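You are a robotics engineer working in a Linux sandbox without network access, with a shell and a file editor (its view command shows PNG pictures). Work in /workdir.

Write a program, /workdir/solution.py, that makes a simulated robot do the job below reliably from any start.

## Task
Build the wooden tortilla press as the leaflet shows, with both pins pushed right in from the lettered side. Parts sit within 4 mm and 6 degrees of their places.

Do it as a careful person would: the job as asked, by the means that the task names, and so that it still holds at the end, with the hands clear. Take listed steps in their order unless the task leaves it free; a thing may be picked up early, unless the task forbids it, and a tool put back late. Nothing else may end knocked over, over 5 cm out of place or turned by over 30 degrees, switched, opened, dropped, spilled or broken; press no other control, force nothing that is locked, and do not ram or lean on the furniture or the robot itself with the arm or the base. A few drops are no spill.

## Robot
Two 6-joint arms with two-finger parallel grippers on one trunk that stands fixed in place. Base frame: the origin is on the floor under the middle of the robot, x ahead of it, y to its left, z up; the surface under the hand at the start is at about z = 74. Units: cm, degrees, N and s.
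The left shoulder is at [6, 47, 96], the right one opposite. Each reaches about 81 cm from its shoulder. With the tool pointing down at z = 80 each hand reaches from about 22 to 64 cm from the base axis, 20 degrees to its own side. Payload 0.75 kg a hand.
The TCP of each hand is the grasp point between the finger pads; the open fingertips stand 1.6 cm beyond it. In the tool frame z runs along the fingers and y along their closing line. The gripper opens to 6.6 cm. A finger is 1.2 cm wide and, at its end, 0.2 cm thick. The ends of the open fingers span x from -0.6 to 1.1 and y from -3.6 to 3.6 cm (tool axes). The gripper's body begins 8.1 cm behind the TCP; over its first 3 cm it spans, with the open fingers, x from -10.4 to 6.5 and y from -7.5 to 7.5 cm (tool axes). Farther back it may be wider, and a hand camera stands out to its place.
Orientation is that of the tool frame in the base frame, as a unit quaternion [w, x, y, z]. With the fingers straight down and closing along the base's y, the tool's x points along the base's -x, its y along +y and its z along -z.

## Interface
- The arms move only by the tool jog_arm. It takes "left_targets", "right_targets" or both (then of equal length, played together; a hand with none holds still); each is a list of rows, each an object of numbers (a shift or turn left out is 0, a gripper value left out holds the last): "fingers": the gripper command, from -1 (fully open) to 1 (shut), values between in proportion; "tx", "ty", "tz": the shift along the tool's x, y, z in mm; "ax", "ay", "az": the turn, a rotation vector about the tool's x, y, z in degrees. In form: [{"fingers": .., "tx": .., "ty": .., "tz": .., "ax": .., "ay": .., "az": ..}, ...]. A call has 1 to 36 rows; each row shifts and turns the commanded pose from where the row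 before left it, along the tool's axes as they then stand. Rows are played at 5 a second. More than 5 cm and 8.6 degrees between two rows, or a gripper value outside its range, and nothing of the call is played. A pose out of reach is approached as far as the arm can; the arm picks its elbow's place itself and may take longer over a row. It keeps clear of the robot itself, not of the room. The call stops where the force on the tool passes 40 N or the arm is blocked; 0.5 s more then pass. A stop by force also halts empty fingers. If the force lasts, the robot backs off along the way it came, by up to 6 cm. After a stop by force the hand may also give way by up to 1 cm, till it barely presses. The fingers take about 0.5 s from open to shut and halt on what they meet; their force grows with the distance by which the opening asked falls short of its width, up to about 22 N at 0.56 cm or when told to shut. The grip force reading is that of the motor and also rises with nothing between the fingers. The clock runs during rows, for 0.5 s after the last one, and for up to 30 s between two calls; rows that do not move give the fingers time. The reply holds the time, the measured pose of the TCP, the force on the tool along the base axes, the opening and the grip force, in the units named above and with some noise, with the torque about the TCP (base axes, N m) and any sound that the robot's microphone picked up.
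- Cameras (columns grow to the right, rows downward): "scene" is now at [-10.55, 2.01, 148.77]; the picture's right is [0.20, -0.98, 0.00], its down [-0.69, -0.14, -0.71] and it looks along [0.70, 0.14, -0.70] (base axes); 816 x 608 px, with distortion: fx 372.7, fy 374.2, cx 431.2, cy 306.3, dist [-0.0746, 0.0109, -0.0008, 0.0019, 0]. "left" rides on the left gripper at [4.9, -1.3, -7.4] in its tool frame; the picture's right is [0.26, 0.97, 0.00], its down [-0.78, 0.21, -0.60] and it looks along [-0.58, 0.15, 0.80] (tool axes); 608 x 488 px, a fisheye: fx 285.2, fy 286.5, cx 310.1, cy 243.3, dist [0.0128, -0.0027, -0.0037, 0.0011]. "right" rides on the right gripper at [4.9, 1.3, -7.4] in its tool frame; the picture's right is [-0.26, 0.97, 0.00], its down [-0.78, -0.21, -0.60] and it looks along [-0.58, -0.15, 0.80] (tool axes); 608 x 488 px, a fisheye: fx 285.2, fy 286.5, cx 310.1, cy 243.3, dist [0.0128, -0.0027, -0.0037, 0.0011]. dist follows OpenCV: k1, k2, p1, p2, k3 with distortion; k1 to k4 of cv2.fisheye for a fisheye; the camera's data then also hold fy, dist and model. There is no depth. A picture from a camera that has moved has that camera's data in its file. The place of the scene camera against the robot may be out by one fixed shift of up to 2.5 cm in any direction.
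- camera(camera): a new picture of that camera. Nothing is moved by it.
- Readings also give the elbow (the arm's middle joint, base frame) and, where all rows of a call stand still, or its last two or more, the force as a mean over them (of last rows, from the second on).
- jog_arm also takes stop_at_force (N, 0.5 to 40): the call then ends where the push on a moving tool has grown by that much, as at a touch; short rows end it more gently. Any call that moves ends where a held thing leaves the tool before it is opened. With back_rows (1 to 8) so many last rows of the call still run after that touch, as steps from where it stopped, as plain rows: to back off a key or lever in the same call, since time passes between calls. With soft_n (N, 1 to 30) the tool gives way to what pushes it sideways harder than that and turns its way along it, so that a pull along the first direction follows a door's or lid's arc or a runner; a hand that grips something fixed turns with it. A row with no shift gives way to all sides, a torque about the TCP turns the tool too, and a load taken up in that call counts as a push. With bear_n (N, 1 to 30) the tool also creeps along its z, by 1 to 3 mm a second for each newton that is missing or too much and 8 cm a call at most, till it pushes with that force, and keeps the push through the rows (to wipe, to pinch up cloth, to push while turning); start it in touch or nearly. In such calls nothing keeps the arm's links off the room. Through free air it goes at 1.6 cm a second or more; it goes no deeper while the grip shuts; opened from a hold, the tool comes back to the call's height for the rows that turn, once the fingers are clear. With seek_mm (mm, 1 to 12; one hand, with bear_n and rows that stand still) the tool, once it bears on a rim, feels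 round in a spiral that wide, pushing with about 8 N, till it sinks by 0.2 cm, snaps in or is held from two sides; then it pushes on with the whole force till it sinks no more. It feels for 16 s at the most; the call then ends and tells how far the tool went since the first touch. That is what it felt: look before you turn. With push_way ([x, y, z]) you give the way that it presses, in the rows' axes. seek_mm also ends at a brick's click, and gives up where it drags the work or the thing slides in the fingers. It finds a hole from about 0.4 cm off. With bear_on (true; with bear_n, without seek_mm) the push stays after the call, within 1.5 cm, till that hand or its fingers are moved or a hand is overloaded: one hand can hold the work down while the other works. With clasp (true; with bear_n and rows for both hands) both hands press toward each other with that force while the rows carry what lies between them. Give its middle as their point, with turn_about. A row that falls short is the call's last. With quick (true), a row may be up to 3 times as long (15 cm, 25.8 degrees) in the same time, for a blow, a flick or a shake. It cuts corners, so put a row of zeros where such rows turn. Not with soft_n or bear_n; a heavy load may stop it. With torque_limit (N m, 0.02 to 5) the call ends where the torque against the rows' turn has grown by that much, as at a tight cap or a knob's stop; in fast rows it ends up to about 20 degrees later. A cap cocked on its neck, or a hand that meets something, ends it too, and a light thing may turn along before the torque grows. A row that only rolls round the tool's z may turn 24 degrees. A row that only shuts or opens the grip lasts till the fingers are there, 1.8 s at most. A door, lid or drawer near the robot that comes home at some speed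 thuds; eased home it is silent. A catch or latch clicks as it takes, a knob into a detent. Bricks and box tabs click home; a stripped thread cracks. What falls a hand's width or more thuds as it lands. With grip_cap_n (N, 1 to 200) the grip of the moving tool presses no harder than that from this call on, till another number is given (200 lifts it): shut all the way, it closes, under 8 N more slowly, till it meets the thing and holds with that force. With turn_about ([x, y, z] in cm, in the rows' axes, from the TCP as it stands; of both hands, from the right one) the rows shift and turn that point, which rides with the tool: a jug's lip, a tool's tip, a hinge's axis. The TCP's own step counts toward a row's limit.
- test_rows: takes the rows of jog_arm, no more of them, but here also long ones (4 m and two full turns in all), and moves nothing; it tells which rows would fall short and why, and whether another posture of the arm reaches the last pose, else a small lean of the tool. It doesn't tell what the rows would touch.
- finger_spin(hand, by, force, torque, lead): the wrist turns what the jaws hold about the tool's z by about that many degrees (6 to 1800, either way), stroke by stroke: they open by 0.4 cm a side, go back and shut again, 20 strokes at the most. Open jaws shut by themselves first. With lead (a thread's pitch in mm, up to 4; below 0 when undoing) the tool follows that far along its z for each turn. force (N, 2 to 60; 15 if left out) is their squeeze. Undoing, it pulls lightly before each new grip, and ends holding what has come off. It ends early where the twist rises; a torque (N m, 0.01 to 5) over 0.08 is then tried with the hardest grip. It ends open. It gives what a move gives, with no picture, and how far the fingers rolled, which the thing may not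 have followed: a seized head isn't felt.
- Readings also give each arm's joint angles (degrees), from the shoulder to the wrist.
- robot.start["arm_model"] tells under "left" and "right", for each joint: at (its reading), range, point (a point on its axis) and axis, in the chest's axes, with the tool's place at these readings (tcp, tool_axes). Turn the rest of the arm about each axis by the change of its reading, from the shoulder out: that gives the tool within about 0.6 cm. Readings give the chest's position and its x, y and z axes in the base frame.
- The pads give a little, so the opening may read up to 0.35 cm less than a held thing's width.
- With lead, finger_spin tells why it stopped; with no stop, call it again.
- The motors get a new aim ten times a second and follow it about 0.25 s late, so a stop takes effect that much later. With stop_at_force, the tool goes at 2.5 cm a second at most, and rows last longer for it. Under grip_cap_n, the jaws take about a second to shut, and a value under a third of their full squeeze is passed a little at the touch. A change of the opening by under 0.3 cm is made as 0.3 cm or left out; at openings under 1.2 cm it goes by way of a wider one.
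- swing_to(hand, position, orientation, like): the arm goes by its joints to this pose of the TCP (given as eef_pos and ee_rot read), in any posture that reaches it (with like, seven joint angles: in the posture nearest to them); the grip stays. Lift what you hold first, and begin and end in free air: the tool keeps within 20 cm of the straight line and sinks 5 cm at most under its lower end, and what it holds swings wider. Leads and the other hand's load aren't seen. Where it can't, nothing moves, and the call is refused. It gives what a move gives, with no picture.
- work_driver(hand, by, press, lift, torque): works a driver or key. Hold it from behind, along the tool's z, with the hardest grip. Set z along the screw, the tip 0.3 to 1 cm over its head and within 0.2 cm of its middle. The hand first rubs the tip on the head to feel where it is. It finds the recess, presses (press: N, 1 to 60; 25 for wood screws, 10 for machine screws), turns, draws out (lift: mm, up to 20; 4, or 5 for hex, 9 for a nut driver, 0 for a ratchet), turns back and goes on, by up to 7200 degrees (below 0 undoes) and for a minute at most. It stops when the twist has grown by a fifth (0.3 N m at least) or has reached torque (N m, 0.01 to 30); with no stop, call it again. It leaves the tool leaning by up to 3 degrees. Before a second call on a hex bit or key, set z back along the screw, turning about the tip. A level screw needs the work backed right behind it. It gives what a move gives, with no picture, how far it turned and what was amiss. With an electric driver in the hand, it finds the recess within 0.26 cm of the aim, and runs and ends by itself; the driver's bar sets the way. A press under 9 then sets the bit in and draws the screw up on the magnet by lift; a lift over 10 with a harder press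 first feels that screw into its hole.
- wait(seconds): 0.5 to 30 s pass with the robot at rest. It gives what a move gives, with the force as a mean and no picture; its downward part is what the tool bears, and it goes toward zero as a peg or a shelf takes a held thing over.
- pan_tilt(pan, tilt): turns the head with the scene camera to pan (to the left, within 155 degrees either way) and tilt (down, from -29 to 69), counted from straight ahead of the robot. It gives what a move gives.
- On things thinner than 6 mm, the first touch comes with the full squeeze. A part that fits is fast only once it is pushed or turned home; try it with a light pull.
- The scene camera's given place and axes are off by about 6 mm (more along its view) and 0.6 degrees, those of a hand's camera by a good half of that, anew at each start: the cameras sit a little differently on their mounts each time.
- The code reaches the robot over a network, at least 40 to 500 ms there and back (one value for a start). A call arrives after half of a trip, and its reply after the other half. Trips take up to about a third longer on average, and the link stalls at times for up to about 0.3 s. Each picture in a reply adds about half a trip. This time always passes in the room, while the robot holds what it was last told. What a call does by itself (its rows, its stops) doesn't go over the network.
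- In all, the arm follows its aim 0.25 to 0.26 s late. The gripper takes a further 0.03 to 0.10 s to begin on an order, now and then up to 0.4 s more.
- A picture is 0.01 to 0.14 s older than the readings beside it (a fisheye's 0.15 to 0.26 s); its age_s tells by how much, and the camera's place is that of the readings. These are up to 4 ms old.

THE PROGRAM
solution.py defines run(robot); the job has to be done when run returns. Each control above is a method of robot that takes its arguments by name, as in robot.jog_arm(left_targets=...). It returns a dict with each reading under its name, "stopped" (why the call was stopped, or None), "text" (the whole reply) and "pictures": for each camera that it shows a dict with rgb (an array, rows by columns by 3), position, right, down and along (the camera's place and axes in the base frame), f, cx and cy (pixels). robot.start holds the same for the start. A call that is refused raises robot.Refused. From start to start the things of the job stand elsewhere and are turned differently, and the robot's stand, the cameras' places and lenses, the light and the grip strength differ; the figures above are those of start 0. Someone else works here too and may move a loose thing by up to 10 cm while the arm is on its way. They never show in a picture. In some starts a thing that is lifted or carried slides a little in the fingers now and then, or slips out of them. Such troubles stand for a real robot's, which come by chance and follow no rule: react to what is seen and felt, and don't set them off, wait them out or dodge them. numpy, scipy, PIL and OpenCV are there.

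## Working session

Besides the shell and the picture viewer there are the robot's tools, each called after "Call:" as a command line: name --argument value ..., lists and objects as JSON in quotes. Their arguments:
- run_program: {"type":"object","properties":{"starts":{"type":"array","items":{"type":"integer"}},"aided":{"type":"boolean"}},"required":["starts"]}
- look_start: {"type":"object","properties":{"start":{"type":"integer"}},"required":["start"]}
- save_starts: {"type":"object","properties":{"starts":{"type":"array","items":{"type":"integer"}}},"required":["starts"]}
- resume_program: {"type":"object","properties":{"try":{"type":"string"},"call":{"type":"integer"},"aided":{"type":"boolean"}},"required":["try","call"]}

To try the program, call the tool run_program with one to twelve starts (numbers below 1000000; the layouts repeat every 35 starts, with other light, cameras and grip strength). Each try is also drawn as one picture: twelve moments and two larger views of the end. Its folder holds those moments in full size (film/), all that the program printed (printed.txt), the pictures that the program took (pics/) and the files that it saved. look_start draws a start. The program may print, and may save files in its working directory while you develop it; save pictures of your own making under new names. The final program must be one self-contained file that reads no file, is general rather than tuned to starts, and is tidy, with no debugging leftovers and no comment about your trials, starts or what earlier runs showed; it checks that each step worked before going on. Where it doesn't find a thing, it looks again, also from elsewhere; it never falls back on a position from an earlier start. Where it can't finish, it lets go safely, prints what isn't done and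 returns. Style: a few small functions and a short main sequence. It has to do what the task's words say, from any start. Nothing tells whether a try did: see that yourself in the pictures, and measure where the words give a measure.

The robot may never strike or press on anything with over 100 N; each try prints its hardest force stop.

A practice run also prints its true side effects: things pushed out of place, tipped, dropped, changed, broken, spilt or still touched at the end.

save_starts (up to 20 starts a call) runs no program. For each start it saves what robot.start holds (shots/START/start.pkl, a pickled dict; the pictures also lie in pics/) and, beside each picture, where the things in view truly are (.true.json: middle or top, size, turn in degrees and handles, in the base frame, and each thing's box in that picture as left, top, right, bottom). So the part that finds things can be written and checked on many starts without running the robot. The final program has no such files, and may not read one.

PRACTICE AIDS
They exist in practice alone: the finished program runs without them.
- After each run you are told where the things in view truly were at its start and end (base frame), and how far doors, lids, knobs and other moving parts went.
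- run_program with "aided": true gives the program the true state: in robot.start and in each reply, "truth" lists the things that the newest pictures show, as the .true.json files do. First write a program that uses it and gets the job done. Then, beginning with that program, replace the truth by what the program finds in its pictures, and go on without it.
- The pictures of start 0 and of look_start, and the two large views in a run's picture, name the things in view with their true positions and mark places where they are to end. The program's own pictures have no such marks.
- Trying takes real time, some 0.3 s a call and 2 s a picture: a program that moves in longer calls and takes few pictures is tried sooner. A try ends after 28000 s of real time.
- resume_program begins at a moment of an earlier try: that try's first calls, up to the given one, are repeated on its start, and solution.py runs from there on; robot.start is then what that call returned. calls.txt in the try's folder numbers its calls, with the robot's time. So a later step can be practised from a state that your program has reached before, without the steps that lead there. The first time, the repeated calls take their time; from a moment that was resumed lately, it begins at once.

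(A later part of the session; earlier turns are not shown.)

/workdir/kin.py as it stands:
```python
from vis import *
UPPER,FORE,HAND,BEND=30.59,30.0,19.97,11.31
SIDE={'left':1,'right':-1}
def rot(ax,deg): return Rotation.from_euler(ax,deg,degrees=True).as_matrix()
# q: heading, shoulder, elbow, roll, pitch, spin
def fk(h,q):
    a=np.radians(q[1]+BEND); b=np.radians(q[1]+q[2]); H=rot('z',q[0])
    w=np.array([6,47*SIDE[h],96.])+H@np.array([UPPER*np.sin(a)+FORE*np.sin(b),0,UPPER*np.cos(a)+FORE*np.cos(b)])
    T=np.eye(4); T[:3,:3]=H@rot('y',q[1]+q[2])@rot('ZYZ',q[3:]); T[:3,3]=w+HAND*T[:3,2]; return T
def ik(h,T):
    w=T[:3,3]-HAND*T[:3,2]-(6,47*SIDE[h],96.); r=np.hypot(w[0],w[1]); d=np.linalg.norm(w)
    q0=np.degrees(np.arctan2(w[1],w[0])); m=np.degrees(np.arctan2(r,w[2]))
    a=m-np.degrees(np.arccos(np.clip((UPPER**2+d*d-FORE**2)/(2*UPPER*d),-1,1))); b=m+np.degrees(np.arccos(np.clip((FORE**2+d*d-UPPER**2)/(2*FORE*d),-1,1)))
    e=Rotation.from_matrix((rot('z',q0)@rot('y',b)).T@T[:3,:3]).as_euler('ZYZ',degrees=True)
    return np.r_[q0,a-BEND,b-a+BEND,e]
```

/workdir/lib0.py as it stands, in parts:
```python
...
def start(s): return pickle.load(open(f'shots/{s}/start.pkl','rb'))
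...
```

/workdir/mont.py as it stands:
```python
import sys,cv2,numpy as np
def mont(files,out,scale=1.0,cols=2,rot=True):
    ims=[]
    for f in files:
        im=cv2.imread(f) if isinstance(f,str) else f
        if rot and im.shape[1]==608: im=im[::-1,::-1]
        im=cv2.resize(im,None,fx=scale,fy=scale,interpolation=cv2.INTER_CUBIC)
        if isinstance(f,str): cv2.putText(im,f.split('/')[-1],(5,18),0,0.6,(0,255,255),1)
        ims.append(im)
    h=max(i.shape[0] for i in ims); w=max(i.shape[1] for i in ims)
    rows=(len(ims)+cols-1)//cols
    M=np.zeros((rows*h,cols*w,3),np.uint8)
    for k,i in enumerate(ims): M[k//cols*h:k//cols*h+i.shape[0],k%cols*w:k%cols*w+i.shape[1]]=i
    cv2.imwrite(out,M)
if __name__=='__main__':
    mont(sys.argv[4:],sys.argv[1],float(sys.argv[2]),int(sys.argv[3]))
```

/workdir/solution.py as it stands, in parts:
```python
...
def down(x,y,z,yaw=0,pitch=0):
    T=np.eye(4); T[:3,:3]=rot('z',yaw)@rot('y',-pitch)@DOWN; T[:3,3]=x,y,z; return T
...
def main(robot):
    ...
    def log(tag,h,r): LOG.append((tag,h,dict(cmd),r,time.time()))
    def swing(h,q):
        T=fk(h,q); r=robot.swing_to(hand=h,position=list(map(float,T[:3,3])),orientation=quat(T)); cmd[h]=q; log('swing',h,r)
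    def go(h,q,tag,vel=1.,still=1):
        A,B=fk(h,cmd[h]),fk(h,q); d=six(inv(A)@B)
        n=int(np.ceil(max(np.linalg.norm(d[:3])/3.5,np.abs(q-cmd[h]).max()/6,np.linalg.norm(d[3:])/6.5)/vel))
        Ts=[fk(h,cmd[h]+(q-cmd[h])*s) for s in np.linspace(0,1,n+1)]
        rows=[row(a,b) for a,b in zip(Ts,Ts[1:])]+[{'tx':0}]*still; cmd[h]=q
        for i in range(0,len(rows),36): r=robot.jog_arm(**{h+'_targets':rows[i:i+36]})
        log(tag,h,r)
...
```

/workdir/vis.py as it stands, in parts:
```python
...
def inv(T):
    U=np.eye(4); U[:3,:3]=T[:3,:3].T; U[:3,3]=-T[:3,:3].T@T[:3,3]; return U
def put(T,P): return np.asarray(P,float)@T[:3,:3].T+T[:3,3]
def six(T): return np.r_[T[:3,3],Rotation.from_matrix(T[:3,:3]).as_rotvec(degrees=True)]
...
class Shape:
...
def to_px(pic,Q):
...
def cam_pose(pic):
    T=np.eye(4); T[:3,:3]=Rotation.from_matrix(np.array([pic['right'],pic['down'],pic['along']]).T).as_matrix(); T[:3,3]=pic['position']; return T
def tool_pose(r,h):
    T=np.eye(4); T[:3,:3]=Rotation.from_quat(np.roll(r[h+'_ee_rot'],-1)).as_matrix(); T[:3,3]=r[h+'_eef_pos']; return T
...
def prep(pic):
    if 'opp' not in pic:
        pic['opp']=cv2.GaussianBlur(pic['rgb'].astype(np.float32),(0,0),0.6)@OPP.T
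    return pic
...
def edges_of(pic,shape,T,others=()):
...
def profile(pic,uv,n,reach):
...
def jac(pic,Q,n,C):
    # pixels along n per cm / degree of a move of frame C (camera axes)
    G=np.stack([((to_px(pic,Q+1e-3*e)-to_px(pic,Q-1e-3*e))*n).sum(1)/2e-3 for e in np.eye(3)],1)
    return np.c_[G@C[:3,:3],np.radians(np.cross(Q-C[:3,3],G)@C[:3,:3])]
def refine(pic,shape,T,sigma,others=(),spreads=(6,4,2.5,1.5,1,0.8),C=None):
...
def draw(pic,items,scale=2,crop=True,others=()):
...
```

View /workdir/v/a.png

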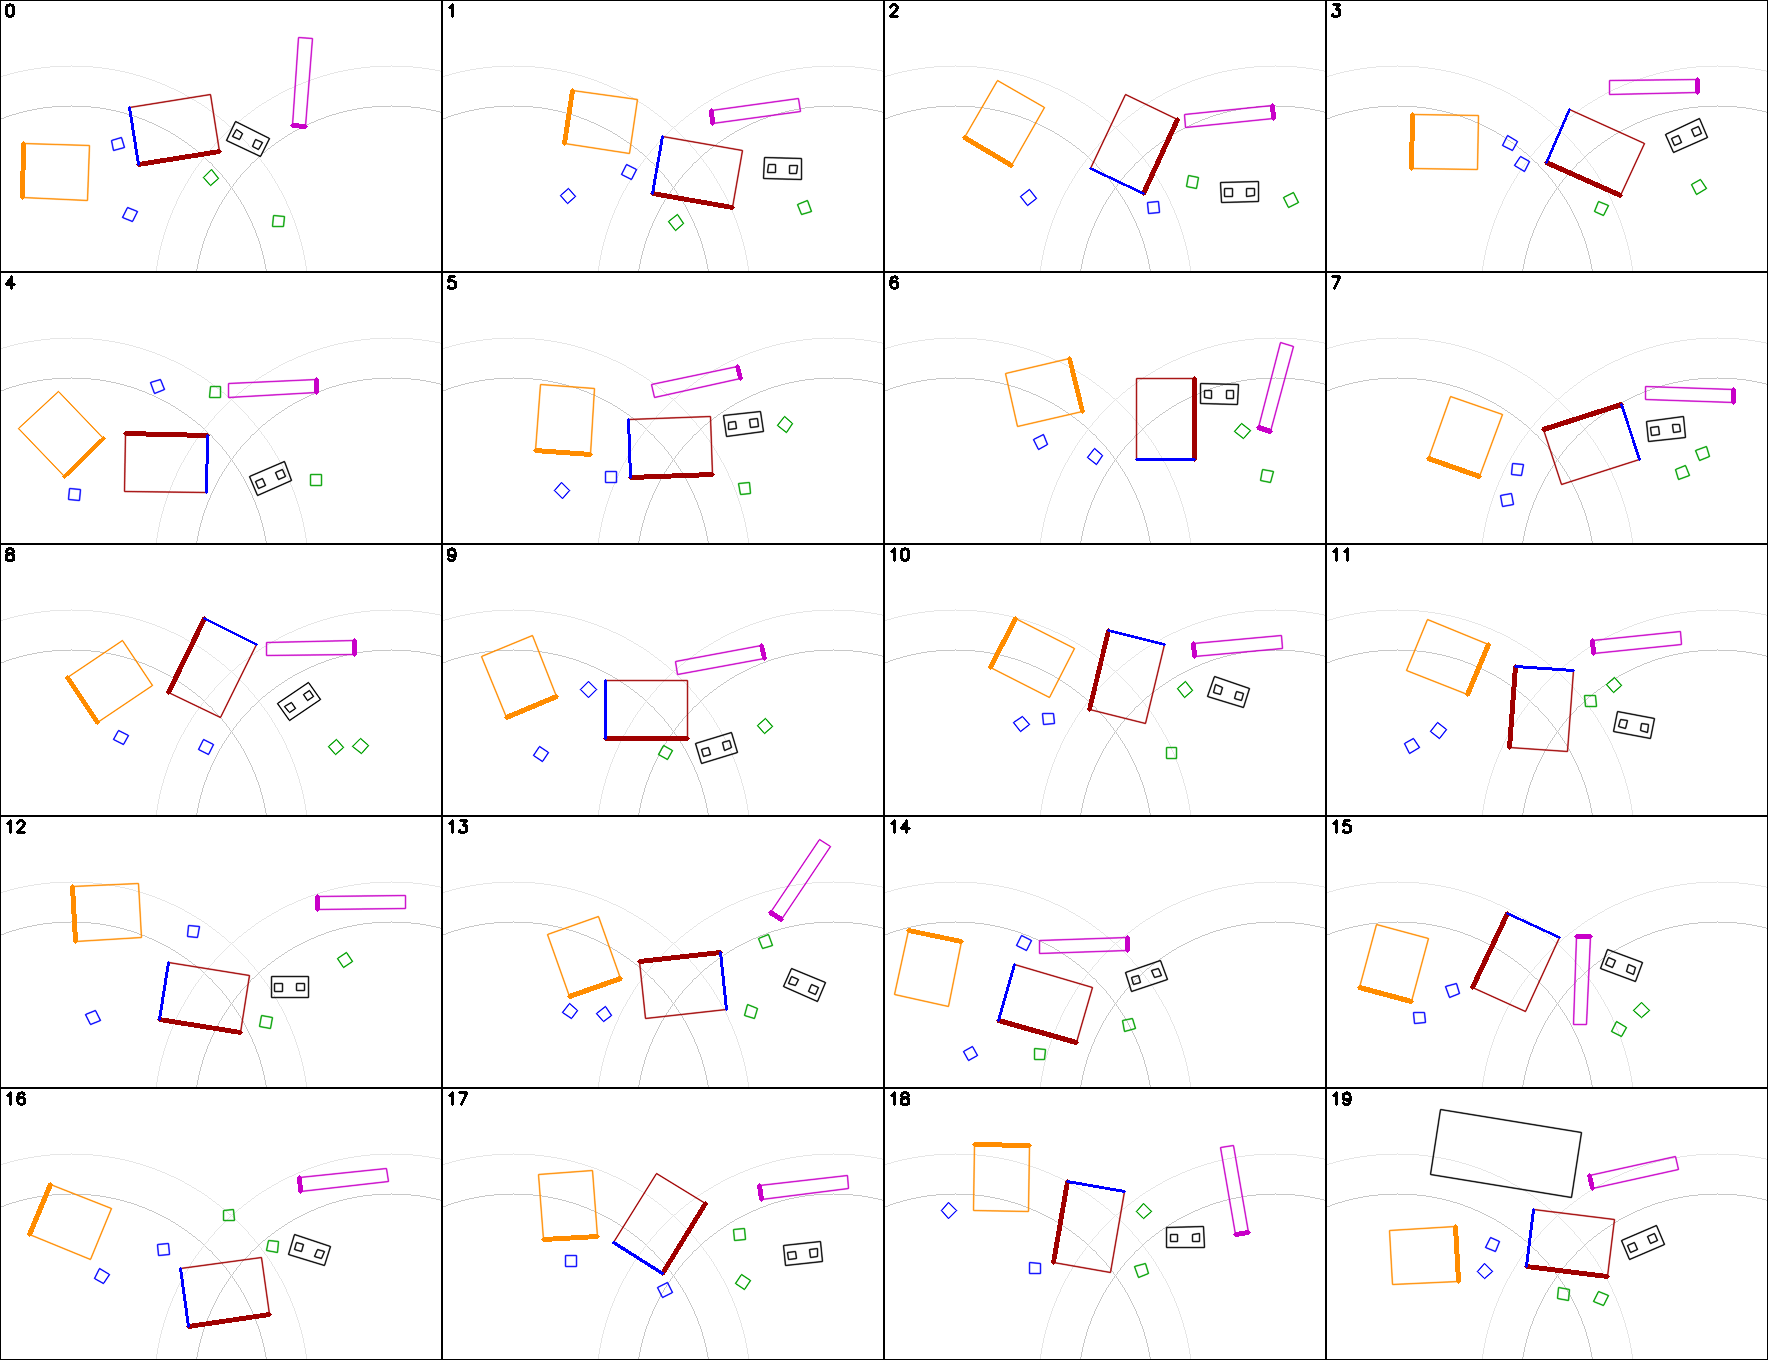

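View /workdir/v/b.png

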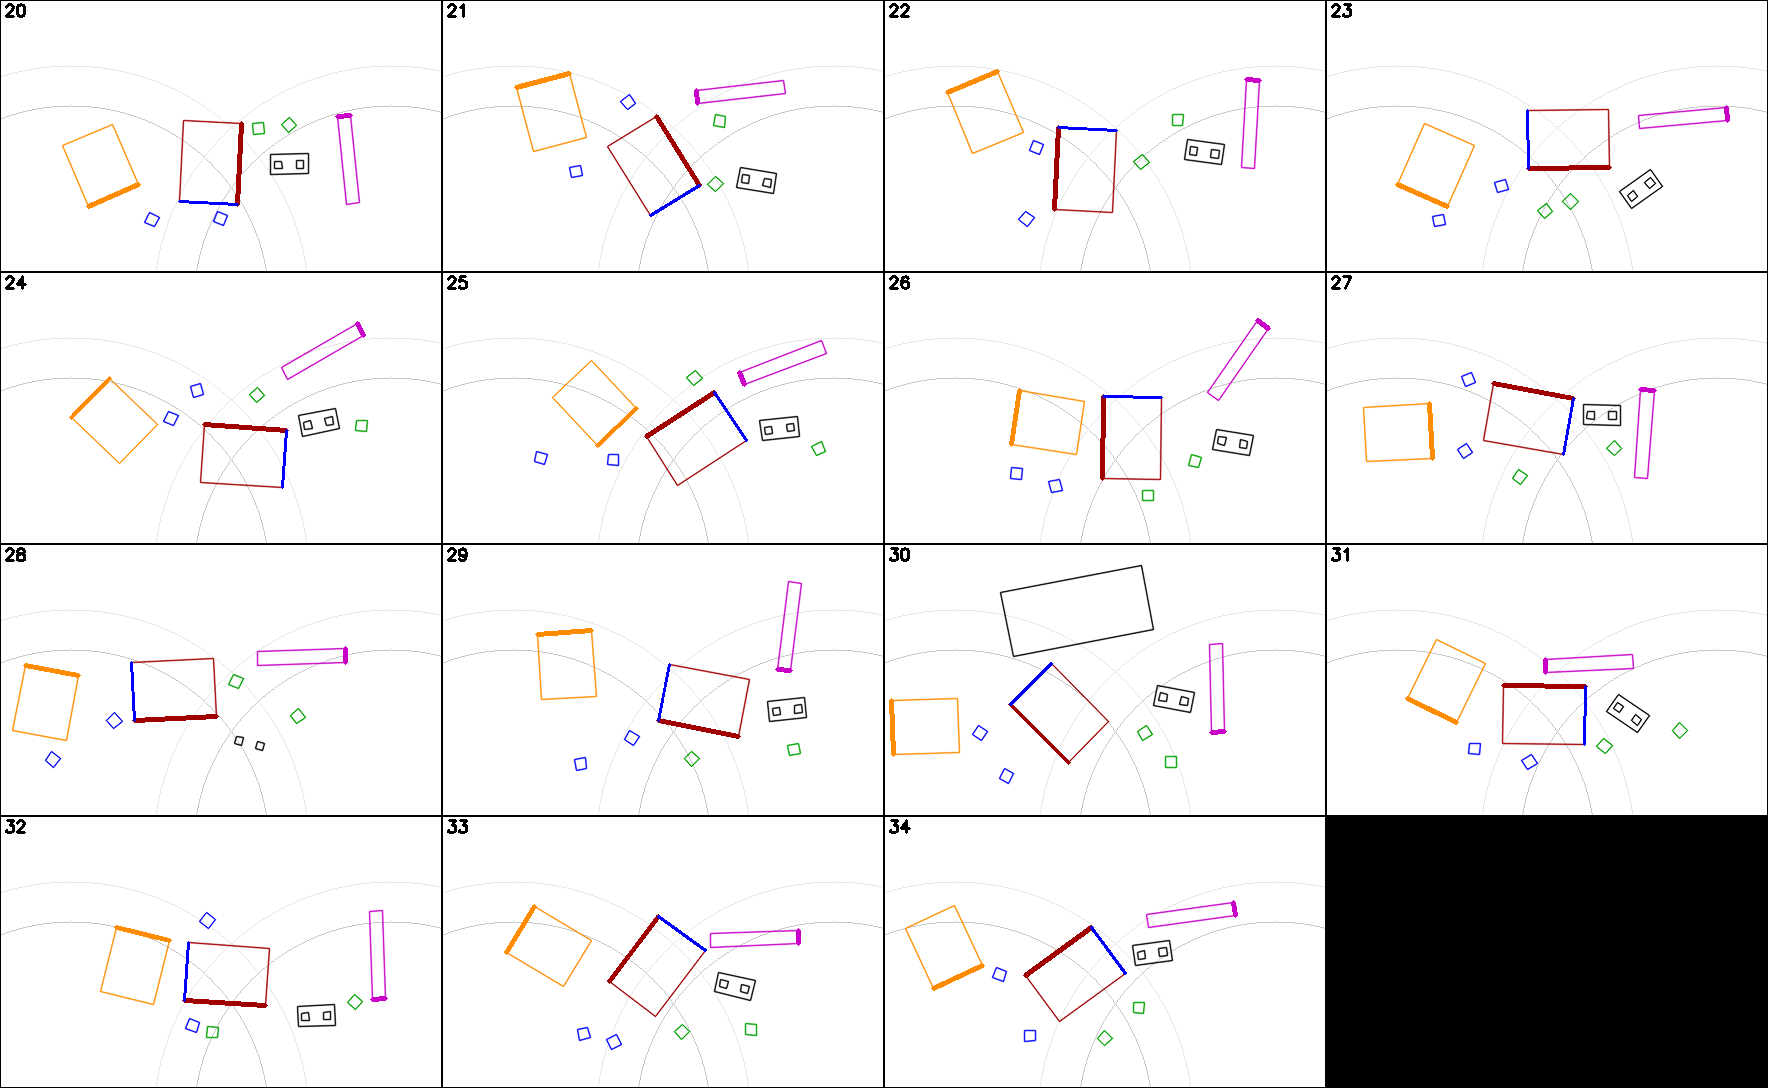

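```bash
cd /workdir; sed -i 's/UPPER,FORE,HAND,BEND=.*/UPPER,FORE,HAND,BEND=30.6,30.0,20.0,11.23/' kin.py; cat > t9.py <<'E'
from kin import *
import pickle,glob
np.set_printoptions(precision=2,suppress=True,linewidth=170)
def qr(r,h): return np.array(r[h+'_joint angles'])[[0,1,3,4,5,6]]*([-1,1,1,-1,1,-1] if h=='left' else 1)
D={'up+':[],'dn+':[]}; O={k:[] for k in('up','up+','dn','dn+')}; res=[]; mounts={}
for f in sorted(glob.glob('runs/008_start*/log.pkl')):
    L=pickle.load(open(f,'rb')); prev=None
    for tag,h,cmd,r,t in L:
        if tag=='cam':
            mounts.setdefault((f,h),[]).append(six(inv(fk(h,prev[0]))@cam_pose(r['pictures'][h]))); continue
        if tag=='scene': continue
        q=qr(r,h); res.append(np.r_[fk(h,q)[:3,3]-r[h+'_eef_pos'],six(inv(fk(h,q))@tool_pose(r,h))[3:]])
        if tag in D: D[tag].append(np.r_[q-prev[0],cmd[h]-prev[1]])
        if tag in O: O[tag].append(q-cmd[h])
        prev=q,cmd[h]
res=np.array(res); print('fk resid',res.mean(0),res.std(0))
for k,v in D.items():
    v=np.array(v); print(k,'cmd',v[:,6:].mean(0),'mean',v[:,:6].mean(0),'sd',v[:,:6].std(0)); print(np.percentile(v[:,:6],[5,25,50,75,95],axis=0))
O={k:np.array(v) for k,v in O.items()}
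for a,b in(('up','up+'),('dn','dn+'),('up+','dn')): print(a,b,[round(np.corrcoef(O[a][:,j],O[b][:,j])[0,1],2) for j in range(6)],O[a].std(0),O[b].std(0))
for k,v in list(mounts.items())[:6]: print(k,np.mean(v,0),np.std(v,0))
print(L[3][3]['text']); print({k:v for k,v in [x for x in L if x[0]=='cam'][0][3]['pictures']['left'].items() if k!='rgb'})
E
python3 t9.py
```

```text
fk resid [ 0.01 -0.   -0.02 -0.   -0.05 -0.  ] [0.02 0.03 0.03 0.06 0.06 0.08]
up+ cmd [0.22 0.38 0.3  0.3  0.3  0.3 ] mean [0.22 0.38 0.35 0.32 0.31 0.26] sd [0.12 0.16 0.23 0.2  0.21 0.26]
[[0.   0.2  0.   0.   0.   0.  ]
 [0.1  0.3  0.2  0.2  0.13 0.1 ]
 [0.2  0.4  0.3  0.3  0.3  0.2 ]
 [0.3  0.5  0.5  0.5  0.4  0.37]
 [0.4  0.7  0.8  0.62 0.7  0.8 ]]
dn+ cmd [-0.23 -0.38 -0.3  -0.3  -0.3  -0.3 ] mean [-0.2  -0.36 -0.39 -0.29 -0.3  -0.3 ] sd [0.11 0.17 0.24 0.22 0.22 0.26]
[[-0.4 -0.6 -0.8 -0.6 -0.7 -0.8]
 [-0.3 -0.5 -0.5 -0.4 -0.4 -0.4]
 [-0.2 -0.4 -0.4 -0.3 -0.3 -0.3]
 [-0.1 -0.2 -0.2 -0.2 -0.1 -0.1]
 [ 0.  -0.1  0.   0.   0.   0. ]]
up up+ [np.float64(0.41), np.float64(0.62), np.float64(0.68), np.float64(0.6), np.float64(0.5), np.float64(0.3)] [0.11 0.19 0.3  0.22 0.2  0.22] [0.12 0.18 0.26 0.21 0.21 0.21]
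dn dn+ [np.float64(0.44), np.float64(0.92), np.float64(0.74), np.float64(0.64), np.float64(0.54), np.float64(0.48)] [0.11 0.42 0.33 0.25 0.24 0.25] [0.11 0.39 0.33 0.27 0.22 0.27]
up+ dn [np.float64(0.21), np.float64(0.54), np.float64(-0.04), np.float64(0.39), np.float64(0.26), np.float64(-0.0)] [0.12 0.18 0.26 0.21 0.21 0.21] [0.11 0.42 0.33 0.25 0.24 0.25]
('runs/008_start1/log.pkl', 'left') [  4.93  -1.2   -7.58 -31.29 -23.97  72.31] [0.03 0.03 0.02 0.04 0.04 0.03]
('runs/008_start1/log.pkl', 'right') [  4.85   1.25  -7.48 -25.77 -33.39 100.74] [0.03 0.04 0.03 0.05 0.04 0.04]
('runs/008_start12/log.pkl', 'left') [  4.76  -1.24  -7.47 -31.24 -24.05  72.4 ] [0.05 0.03 0.06 0.02 0.06 0.04]
('runs/008_start12/log.pkl', 'right') [  4.87   1.31  -7.45 -25.73 -33.5  100.79] [0.03 0.05 0.03 0.04 0.05 0.02]
('runs/008_start13/log.pkl', 'left') [  4.92  -1.28  -7.56 -31.21 -23.96  72.46] [0.03 0.05 0.03 0.04 0.04 0.06]
('runs/008_start13/log.pkl', 'right') [  4.81   1.26  -7.45 -25.68 -33.4  100.84] [0.03 0.02 0.03 0.05 0.05 0.06]
time: 9.1
left_eef_pos: [28.66, 0.16, 93.49]
left_ee_rot: [0.332, 0.02, 0.943, 0.004]
left_contact_force: [-1.9, 8.8, 0.9]
left_ft_torque: [0.14, 0.11, 0.15]
left_gripper_width: 6.6
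left_finger_force: 0.0
left_joint angles: [77.8, 28.8, 0.0, 81.4, -41.8, 66.5, 91.5]
left_elbow: [10.19, 27.79, 119.4]
right_eef_pos: [30.09, -54.96, 104.54]
right_ee_rot: [-0.005, -0.001, 1.0, 0.003]
right_contact_force: [5.9, -2.0, 0.5]
right_ft_torque: [0.0, -0.15, -0.03]
right_gripper_width: 6.6
right_finger_force: 0.1
right_joint angles: [-18.3, -19.4, 0.0, 112.7, 0.1, 87.4, -18.5]
right_elbow: [1.88, -45.61, 126.31]
left joints allow a turn about the tool's z of: [260.0, -80.0]
chest position: [0.0, -0.0, 96.01]
chest axes: [[1.0, 0.0, 0.0], [0.0, 1.0, 0.0], [0.0, 0.0, 1.0]]
head pan, tilt: [3.1, 53.0]
{'position': array([20.93, -0.44, 95.39]), 'right': array([-0.17,  0.98, -0.1 ]), 'down': array([0.23, 0.14, 0.96]), 'along': array([ 0.96,  0.14, -0.25]), 'f': 285.2, 'cx': 310.1, 'cy': 243.3, 'fy': 286.5, 'dist': array([ 0.01, -0.  , -0.  ,  0.  ]), 'model': 'fisheye', 'age_s': 0.227}
```

```bash
cd /workdir; python3 - <<'E'
s=open('solution.py').read()
i=s.index("    park={h")
s=s[:i]+'''    h='left'; q=ik(h,down(42,12,95,0,10)); swing(h,q)
    st=np.array([1.5,2.5,2,2,2,2])
    for rep in range(2):
        go(h,q-st,'big'); go(h,q,'big',0.3)
        for k in range(1,31): go(h,q+0.05*k,'u%d'%rep,still=0)
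    for k in range(1,5): go(h,q+1.5,'still',still=0)
    go(h,q+1.5-st,'big',0.3)
    for k in range(1,31): go(h,q+1.5-st-0.05*k,'d',still=0)
'''
s=s.replace("n=int(np.ceil(max(","n=int(np.ceil(max(0.01,")
open('solution.py','w').write(s)
E
```

```text
(no output)
```

Call:
run_program --starts '[12,1]' --aided true

```text
start 12: the program ran to its end; ended at 93 s after 100 calls; force stops 0; side effects: none; picture: runs/009_start12/film.png
truly, at the start (base frame, cm): wooden press base middle [41.7, 8.0, 75.4], turned -99.0 degrees; short wooden post middle [61.2, 11.3, 77.6], turned 172.0 degrees; short wooden post middle [35.9, 40.8, 77.6], turned -67.0 degrees; tall wooden post middle [34.5, -10.0, 79.0], turned 80.0 degrees; tall wooden post middle [52.8, -33.4, 79.0], turned -58.0 degrees; wooden press plate middle [66.8, 36.6, 76.6], turned -87.0 degrees; wooden press lever middle [69.7, -38.1, 75.3], turned 91.0 degrees; wooden pin middle [44.7, -13.8, 76.2], turned -90.0 degrees; wooden pin middle [44.8, -20.2, 76.2], turned -90.0 degrees; pin rest middle [44.9, -17.1, 75.0], turned -90.0 degrees
truly, at the end (base frame, cm): wooden press base middle [41.7, 8.0, 75.4], turned -99.0 degrees; short wooden post middle [61.2, 11.3, 77.6], turned 172.0 degrees; short wooden post middle [35.9, 40.8, 77.6], turned -67.0 degrees; tall wooden post middle [34.5, -10.0, 79.0], turned 80.0 degrees; tall wooden post middle [52.8, -33.4, 79.0], turned -58.0 degrees; wooden press plate middle [66.8, 36.6, 76.6], turned -87.0 degrees; wooden press lever middle [69.7, -38.1, 75.3], turned 91.0 degrees; wooden pin middle [44.7, -13.8, 76.2], turned -90.0 degrees; wooden pin middle [44.8, -20.2, 76.2], turned -90.0 degrees; pin rest middle [44.9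, -17.1, 75.0], turned -90.0 degrees; tortilla press leaflet middle [82.1, 1.3, 87.3], turned -79.0 degrees

start 1: the program ran to its end; ended at 111 s after 100 calls; force stops 0; side effects: none; picture: runs/009_start1/film.png
truly, at the start (base frame, cm): wooden press base middle [44.5, -7.0, 75.4], turned -100.0 degrees; short wooden post middle [44.5, 13.1, 77.6], turned 62.0 degrees; short wooden post middle [37.5, 31.0, 77.6], turned 41.0 degrees; tall wooden post middle [29.7, -0.7, 79.0], turned -53.0 degrees; tall wooden post middle [34.0, -38.5, 79.0], turned -70.0 degrees; wooden press plate middle [59.4, 21.4, 76.6], turned -98.0 degrees; wooden press lever middle [62.5, -24.1, 75.3], turned 98.0 degrees; wooden pin middle [45.6, -28.8, 76.2], turned -92.0 degrees; wooden pin middle [45.3, -35.2, 76.2], turned -92.0 degrees; pin rest middle [45.6, -32.1, 75.0], turned -92.0 degrees
truly, at the end (base frame, cm): wooden press base middle [44.5, -7.0, 75.4], turned -100.0 degrees; short wooden post middle [44.5, 13.1, 77.6], turned 62.0 degrees; short wooden post middle [37.5, 31.0, 77.6], turned 41.0 degrees; tall wooden post middle [29.7, -0.7, 79.0], turned -53.0 degrees; tall wooden post middle [34.0, -38.5, 79.0], turned -70.0 degrees; wooden press plate middle [59.4, 21.4, 76.6], turned -98.0 degrees; wooden press lever middle [62.5, -24.1, 75.3], turned 98.0 degrees; wooden pin middle [45.6, -28.8, 76.2], turned -92.0 degrees; wooden pin middle [45.3, -35.2, 76.2], turned -92.0 degrees; pin rest middle [45.6, -32.1, 75.0], turned -92.0 degrees; tortilla press leaflet middle [83.5, 1.3, 87.3], turned -94.0 degrees
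```

```bash
cd /workdir; cat > t10.py <<'E'
from kin import *
import pickle,glob
np.set_printoptions(precision=1,suppress=True,linewidth=250)
def qr(r,h): return np.array(r[h+'_joint angles'])[[0,1,3,4,5,6]]*([-1,1,1,-1,1,-1] if h=='left' else 1)
for f in sorted(glob.glob('runs/009_start*/log.pkl')):
    L=pickle.load(open(f,'rb')); print(f)
    for j in range(6):
        for t in('u0','u1','d'):
            v=np.array([qr(r,h)[j] for tag,h,cmd,r,_ in L if tag==t]); c=[cmd[h][j] for tag,h,cmd,r,_ in L if tag==t]
            print(j,t.ljust(2),'%5.2f'%(v[0]-c[0]),''.join(str(int(round(abs(x)*10))) if abs(x)>.05 else '.' for x in np.diff(v)))
    print([r['left_eef_pos'] for tag,h,cmd,r,_ in L if tag=='still'])
E
python3 t10.py
```

```text
runs/009_start1/log.pkl
0 u0 -0.05 ..1....11...1.1.1111..1..1.1.
0 u1 -0.25 1.11....1..2....21...1.11..21
0 d   0.05 .2.1.1....2....1.3..3...1..2.
1 u0  0.34 2....1...2.11..1.31.....1...2
1 u1  0.14 131..1.1......121...1..1..111
1 d   1.84 1...1..31...1...1..1.11..1.1.
2 u0  0.42 ..1..2..21....11.2..21..111..
2 u1  0.32 ......22....111...1...1.1..2.
2 d   0.42 3..2..1.1.3..33...........4..
3 u0 -0.23 1..2..2..11.1.11......2...2.1
3 u1 -0.13 1...11.1..2..2.....2..2..1...
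3 d  -0.03 ....1..1...5...1..12.2...1211
4 u0 -0.02 11.2..1..2.13.22.8..3.4..22.1
4 u1 -0.02 .4..1111..1..1.6...2.......3.
4 d   0.78 ..1.2..5..31..11.6.21...2.332
5 u0 -0.03 .11....11...1.1..41..1....1..
5 u1 -0.13 12.2......11...211...1..1..31
5 d   0.27 12111..2..1....1.4132...2..4.
[[42.08, 14.18, 92.62], [42.08, 14.19, 92.6], [42.08, 14.2, 92.57], [42.07, 14.21, 92.56]]
runs/009_start12/log.pkl
0 u0 -0.05 .1..2.....2...1..31......121.
0 u1 -0.25 .1..11.1.1...112...21.....3..
0 d  -0.05 .1...11....2..11.1.111..1121.
1 u0  0.44 .1.2.....1..1..1.2..113.....1
1 u1  0.14 2..121...1..2..3.....2...1...
1 d   2.04 21.2..1...1.1..1.1..2.111..1.
2 u0 -0.28 6.....2.11.21.12.1.......211.
2 u1  0.22 ..1....31.....1122.11....2..1
2 d  -0.08 1...1.2...11.....1...1..14211
3 u0 -0.23 ...2.12..2..2..1......2.....1
3 u1 -0.23 2.2......2..2........2...2...
3 d  -0.03 1..31..11...2..1.1..1.1......
4 u0  0.18 1..4.1.1.2.11..1131..14..1..3
4 u1 -0.12 3...5....2.....6.1..16..1112.
4 d   0.98 3..41.1.4..24.12.1..111..12..
5 u0  0.07 ....11.........3141..1...121.
5 u1 -0.23 1.1.2....1.....3..121....52..
5 d   0.37 51.32.11...211.1.2.1.2..1121.
[[42.0, 14.13, 92.64], [42.0, 14.14, 92.63], [42.0, 14.15, 92.61], [41.99, 14.15, 92.59]]
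```

```bash
cd /workdir; cat >> t10.py <<'E'
    for t in('u0','u1','d'):
        print(np.array([qr(r,h)[4]-cmd[h][4] for tag,h,cmd,r,_ in L if tag==t]))
    print(np.array([r['time'] for tag,h,cmd,r,_ in L if tag==t]))
    for t in('u0','d'): print(np.array([(np.array(r['left_eef_pos'])-fk(h,cmd[h])[:3,3])*10 for tag,h,cmd,r,_ in L if tag==t]).T)
E
python3 t10.py | grep '^ *\['
```

```text
[[42.08, 14.18, 92.62], [42.08, 14.19, 92.6], [42.08, 14.2, 92.57], [42.07, 14.21, 92.56]]
[-0.   0.  -0.1 -0.2 -0.  -0.1 -0.1 -0.1 -0.1 -0.2 -0.  -0.1 -0.2  0.  -0.  -0.3 -0.1 -0.2  0.6  0.5  0.5  0.1  0.1  0.4  0.4  0.3  0.1  0.2  0.2  0.2]
[-0.  -0.1  0.3  0.2  0.2  0.2  0.3  0.1  0.2  0.1  0.1  0.1  0.1  0.   0.1  0.   0.6  0.5  0.5  0.4  0.6  0.5  0.5  0.4  0.4  0.3  0.3  0.2  0.5  0.4]
[0.8 0.8 0.9 0.8 0.9 0.7 0.8 0.8 0.4 0.4 0.5 0.8 0.8 0.8 0.9 1.  1.  1.  0.5 0.5 0.4 0.5 0.6 0.6 0.7 0.5 0.6 0.9 0.7 0.5]
[ 80.   81.1  82.1  83.2  84.4  85.5  86.5  87.6  88.6  89.7  90.8  91.8  92.8  93.9  95.   96.1  97.1  98.2  99.3 100.3 101.5 102.5 103.6 104.7 105.7 106.8 107.8 108.9 110.  111. ]
[[-2.3 -2.  -2.3 -2.2 -2.7 -2.8 -3.6 -3.4 -3.4 -3.1 -3.3 -3.5 -3.2 -3.3 -3.2 -2.9 -3.2 -3.1 -3.8 -2.7 -2.7 -3.  -3.2 -4.1 -4.1 -3.8 -3.7 -3.7 -3.5 -3.7]
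 [ 0.8  0.3 -0.2 -0.5 -0.3 -1.  -1.2 -0.7 -1.1 -0.3 -0.  -0.7 -1.3 -0.6 -1.  -1.4 -0.7 -1.3  0.4  0.6  0.1 -0.7 -1.1  0.2 -0.5 -0.9 -0.9 -0.7 -1.  -1. ]
 [-5.6 -6.2 -5.9 -5.3 -5.  -4.3 -4.7 -4.4 -4.2 -4.7 -5.6 -5.1 -4.7 -5.  -4.5 -4.4 -4.8 -4.2 -5.8 -4.9 -4.5 -5.1 -4.8 -4.7 -4.1 -4.  -4.2 -4.  -3.5 -4.1]]
[[ -2.9  -2.1  -3.2  -2.7  -2.1  -2.1  -2.2  -2.   -0.8  -0.7  -0.9  -1.6  -2.4  -2.1  -0.8  -0.5  -0.6  -0.4  -1.   -0.9  -0.5  -1.9  -2.1  -1.9  -1.7  -1.6  -1.4  -1.2  -1.7  -1.5]
 [  3.6   3.4   2.8   3.1   3.1   2.8   3.1   3.9   2.5   3.2   3.9   3.7   2.9   3.5   3.1   3.    2.6   3.2   0.7   1.4   1.2   0.7   1.    1.7   2.4   2.1   2.5   2.7   0.9   1.1]
 [-18.3 -17.6 -17.7 -18.1 -17.4 -17.9 -18.4 -18.6 -16.6 -17.2 -17.6 -17.3 -17.5 -18.  -16.7 -16.  -16.5 -17.  -17.3 -17.8 -17.5 -17.9 -18.1 -18.7 -19.1 -19.3 -19.7 -18.5 -17.7 -18.3]]
[[42.0, 14.13, 92.64], [42.0, 14.14, 92.63], [42.0, 14.15, 92.61], [41.99, 14.15, 92.59]]
[ 0.2  0.  -0.  -0.1  0.3  0.2  0.1  0.   0.1  0.   0.2  0.1 -0.   0.  -0.  -0.1 -0.2 -0.2  0.1  0.1  0.1  0.  -0.1  0.2  0.2  0.1 -0.  -0.1 -0.1  0.1]
[-0.1  0.1  0.1  0.  -0.   0.4  0.4  0.3  0.3  0.2  0.4  0.3  0.3  0.2  0.2  0.1  0.7  0.6  0.5  0.4  0.4  0.2  0.8  0.7  0.7  0.5  0.6  0.6  0.4  0.3]
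[1.  0.7 0.8 0.8 0.5 0.6 0.7 0.8 0.9 0.5 0.6 0.6 0.9 0.5 0.6 0.7 0.6 0.6 0.6 0.6 0.7 0.6 0.6 0.5 0.6 0.6 0.8 0.6 0.7 0.7]
[67.  67.9 68.7 69.6 70.6 71.5 72.4 73.2 74.2 75.  75.9 76.8 77.7 78.5 79.4 80.3 81.2 82.  82.9 83.8 84.7 85.6 86.5 87.3 88.2 89.1 90.  90.9 91.8 92.7]
[[-0.5 -2.2 -1.9 -2.  -2.6 -1.7 -1.5 -1.4 -1.6 -2.2 -2.4 -2.2 -2.5 -3.  -3.1 -2.8 -2.8 -3.  -3.1 -2.2 -2.4 -2.9 -2.6 -3.2 -3.3 -3.5 -3.4 -3.1 -2.7 -3.2]
 [-1.1  0.1  0.1 -0.6 -0.   0.3 -0.2 -0.1 -0.8 -1.  -0.2  0.3 -0.5  0.3 -0.4 -0.3 -0.1 -0.8  1.6  1.3  0.6  0.1 -0.5  0.4 -0.4 -1.1 -0.8  0.1 -0.   0.4]
 [-2.7 -5.2 -4.8 -4.2 -5.3 -4.6 -4.  -4.  -3.4 -3.7 -3.6 -3.6 -3.8 -4.5 -3.9 -4.  -4.6 -4.  -5.5 -4.8 -4.3 -4.5 -5.  -6.3 -5.6 -5.1 -5.4 -5.5 -5.  -5.7]]
[[ -2.4  -2.1  -2.4  -2.1  -1.8  -2.   -1.9  -2.   -1.9  -1.2  -1.   -0.9  -1.6  -1.   -0.8  -1.4  -1.7  -1.5  -1.7  -1.8  -1.9  -2.1  -2.4  -1.9  -2.3  -2.3  -1.3  -2.2  -2.4  -2.1]
 [  2.6   2.5   2.7   2.9   2.1   2.6   3.    2.5   3.    2.1   2.8   3.5   3.    2.5   3.2   3.6   2.8   3.4   2.9   3.2   3.6   3.2   2.7   2.7   3.1   3.6   1.8   0.4   0.8   1.4]
 [-18.4 -16.7 -17.2 -17.7 -16.5 -16.9 -17.5 -16.8 -17.3 -17.4 -17.9 -18.2 -18.5 -18.3 -18.8 -19.4 -18.9 -19.3 -19.7 -20.2 -20.9 -20.  -19.9 -20.3 -19.1 -19.4 -17.3 -17.1 -17.6 -18.1]]
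```

```bash
cd /workdir; cat > t11.py <<'E'
from t4 import *
import lib0
ims=[]
for s,h in((0,'right'),(1,'left'),(5,'left'),(9,'right')):
    r=lib0.start(s); pic=r['pictures'][h]; M=inv(tool_pose(r,h))@cam_pose(pic)
    im=cv2.resize((255*(pic['rgb'][...,::-1]/255.)**0.55).astype(np.uint8),None,fx=1.5,fy=1.5,interpolation=cv2.INTER_CUBIC)
    for sy in(-1,1):
        for z in(1.6,0,-2,-4):
            for x in(-.6,0,.6):
                p=to_px(pic,put(inv(M),(x,sy*3.3,z)))*1.5; cv2.circle(im,(int(p[0]),int(p[1])),2,(0,255,0),-1)
    ims.append(np.ascontiguousarray(im[::-1,::-1])[150:])
mont(ims,'v/a.png',1,2,False)
E
python3 t11.py
```

```text
(no output)
```

View /workdir/v/a.png

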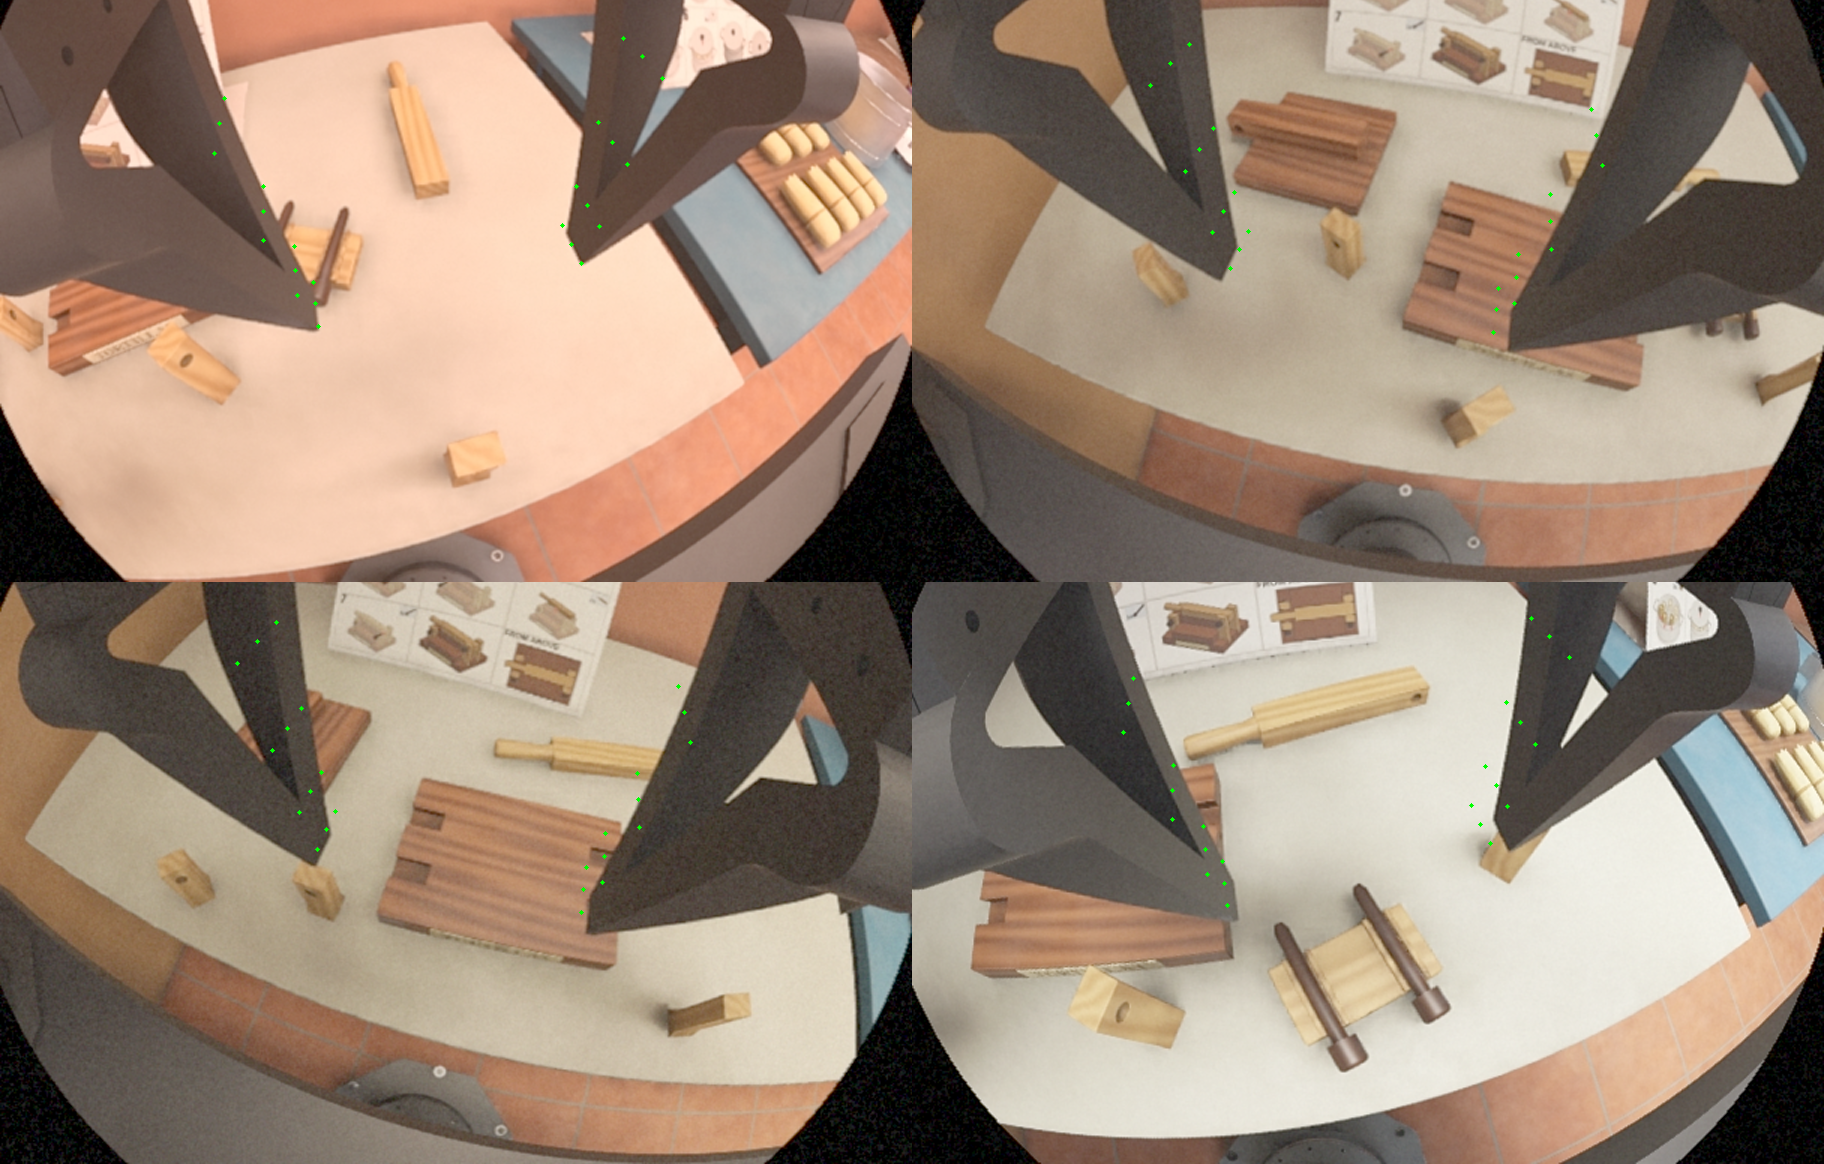

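```bash
cd /workdir; cat > t12.py <<'E'
from t4 import *
import lib0
np.set_printoptions(precision=2,suppress=True,linewidth=170)
def fing(p,w=6.6,like=None):
    out=[]
    for s in(-1,1):
        L=lambda z,x0,x1,t,x2:[(x0,s*w/2,z),(x1,s*w/2,z),(x2,s*(w/2+t),z),(x0+x2-x1,s*(w/2+t),z)]
        out+=[np.array([L(1.6,-p[0],p[1],p[2],p[1]),L(-2.,-p[3],1.2,p[4],1.2)])]
    S=Shape(out,step=0.2,like=like)
    return S
pics=[]
for s in range(35):
    r=lib0.start(s)
    for h in('left','right'):
        pic=prep(r['pictures'][h]); M=inv(tool_pose(r,h))@cam_pose(pic); pics.append([pic,inv(M),inv(M),s,h,r[h+'_gripper_width']])
print(set(p[5] for p in pics))
p=np.array([.55,.6,.2,1.0,2.0]); 
def only(S):
    k=(S.pts[:,2]>-1.9)
    for a in('pts','tan','n1','n2','kind','hollow','edge','frac'): setattr(S,a,getattr(S,a)[k])
    return S
seen0=Shape.seen
def seen(s,eye):
    ok,P,m,sil=seen0(s,eye); return ok&sil,P,m,sil
Shape.seen=seen
SIG=np.array([.25,.25,.4,.3,.3,.3])
for it in range(6):
    S=only(fing(p)); H=np.eye(5)*1e-1; g=np.zeros(5); sc=[]
    dS=[(fing(p+1e-3*e,like=S).pts-S.pts)/1e-3 for e in np.eye(5)]
    for P in pics:
        pic,T0,T=P[:3]
        T,score,sd=refine(pic,S,T if it>2 else T0,SIG*(1 if it<3 else .5),spreads=(12,8,5,3,2,1.2) if it<3 else (2,1.2),C=np.eye(4)); P[2]=T; sc.append(score)
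        idx,Q,uv,n,sil=edges_of(pic,S,T); sp=2.
        off,gg=profile(pic,uv,n,6); pr=gg*np.exp(-.5*(off/sp)**2); pr/=pr.sum(1,keepdims=True)+.05
        w=pr.sum(1); r=(pr*off).sum(1)/(w+1e-9); J=jac(pic,Q,n,np.eye(4))
        Jp=np.stack([(J[:,:3]*(d[idx]@T[:3,:3].T)).sum(1) for d in dS],1)
        W0=np.diag(1/SIG**2); e0=six(T@inv(T0)); A=J.T@(J*w[:,None])+W0; B=J.T@(Jp*w[:,None]); b=J.T@(w*r)-W0@e0
        H+=Jp.T@(Jp*w[:,None])-B.T@np.linalg.solve(A,B); g+=Jp.T@(w*r)-B.T@np.linalg.solve(A,b)
    p+=np.linalg.solve(H,g); E=np.array([six(inv(P[1])@P[2]) for P in pics])
    print(p,np.sqrt(np.diag(np.linalg.inv(H))),'score',np.percentile(sc,[0,10,50]),'err',E.mean(0),E.std(0))
o=np.argsort(sc); mont([draw(pics[i][0],[(S,pics[i][2])],2) for i in list(o[:4])+list(o[-2:])],'v/a.png',1,2,False)
E
python3 t12.py
```

```text
{6.59, 6.6, 6.61}
[-0.01  0.51  0.18  1.    1.83] [3.16 0.01 0.01 3.16 0.05] score [0.93 0.95 0.95] err [ 0.31 -0.05 -0.07  0.02 -0.12 -0.02] [0.26 0.23 0.32 0.1  0.06 0.17]
[-0.05  0.51  0.17  1.    1.81] [3.16 0.01 0.01 3.16 0.04] score [0.94 0.95 0.95] err [ 0.38 -0.04 -0.06  0.02  0.05 -0.01] [0.26 0.22 0.3  0.09 0.06 0.14]
[-0.08  0.51  0.17  1.    1.81] [3.16 0.01 0.01 3.16 0.04] score [0.94 0.95 0.95] err [ 0.39 -0.04 -0.06  0.02  0.06 -0.02] [0.26 0.22 0.3  0.09 0.06 0.14]
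[-0.12  0.51  0.17  1.    1.81] [3.16 0.01 0.01 3.16 0.04] score [0.93 0.95 0.95] err [ 0.39 -0.04 -0.07  0.02  0.06 -0.02] [0.26 0.22 0.32 0.1  0.07 0.16]
[-0.16  0.51  0.17  1.    1.81] [3.16 0.01 0.01 3.16 0.04] score [0.93 0.95 0.95] err [ 0.39 -0.04 -0.07  0.02  0.06 -0.02] [0.26 0.22 0.32 0.1  0.08 0.17]
[-0.2   0.5   0.17  1.    1.81] [3.16 0.01 0.01 3.16 0.04] score [0.94 0.95 0.95] err [ 0.39 -0.04 -0.07  0.02  0.06 -0.02] [0.26 0.22 0.33 0.11 0.09 0.17]
```

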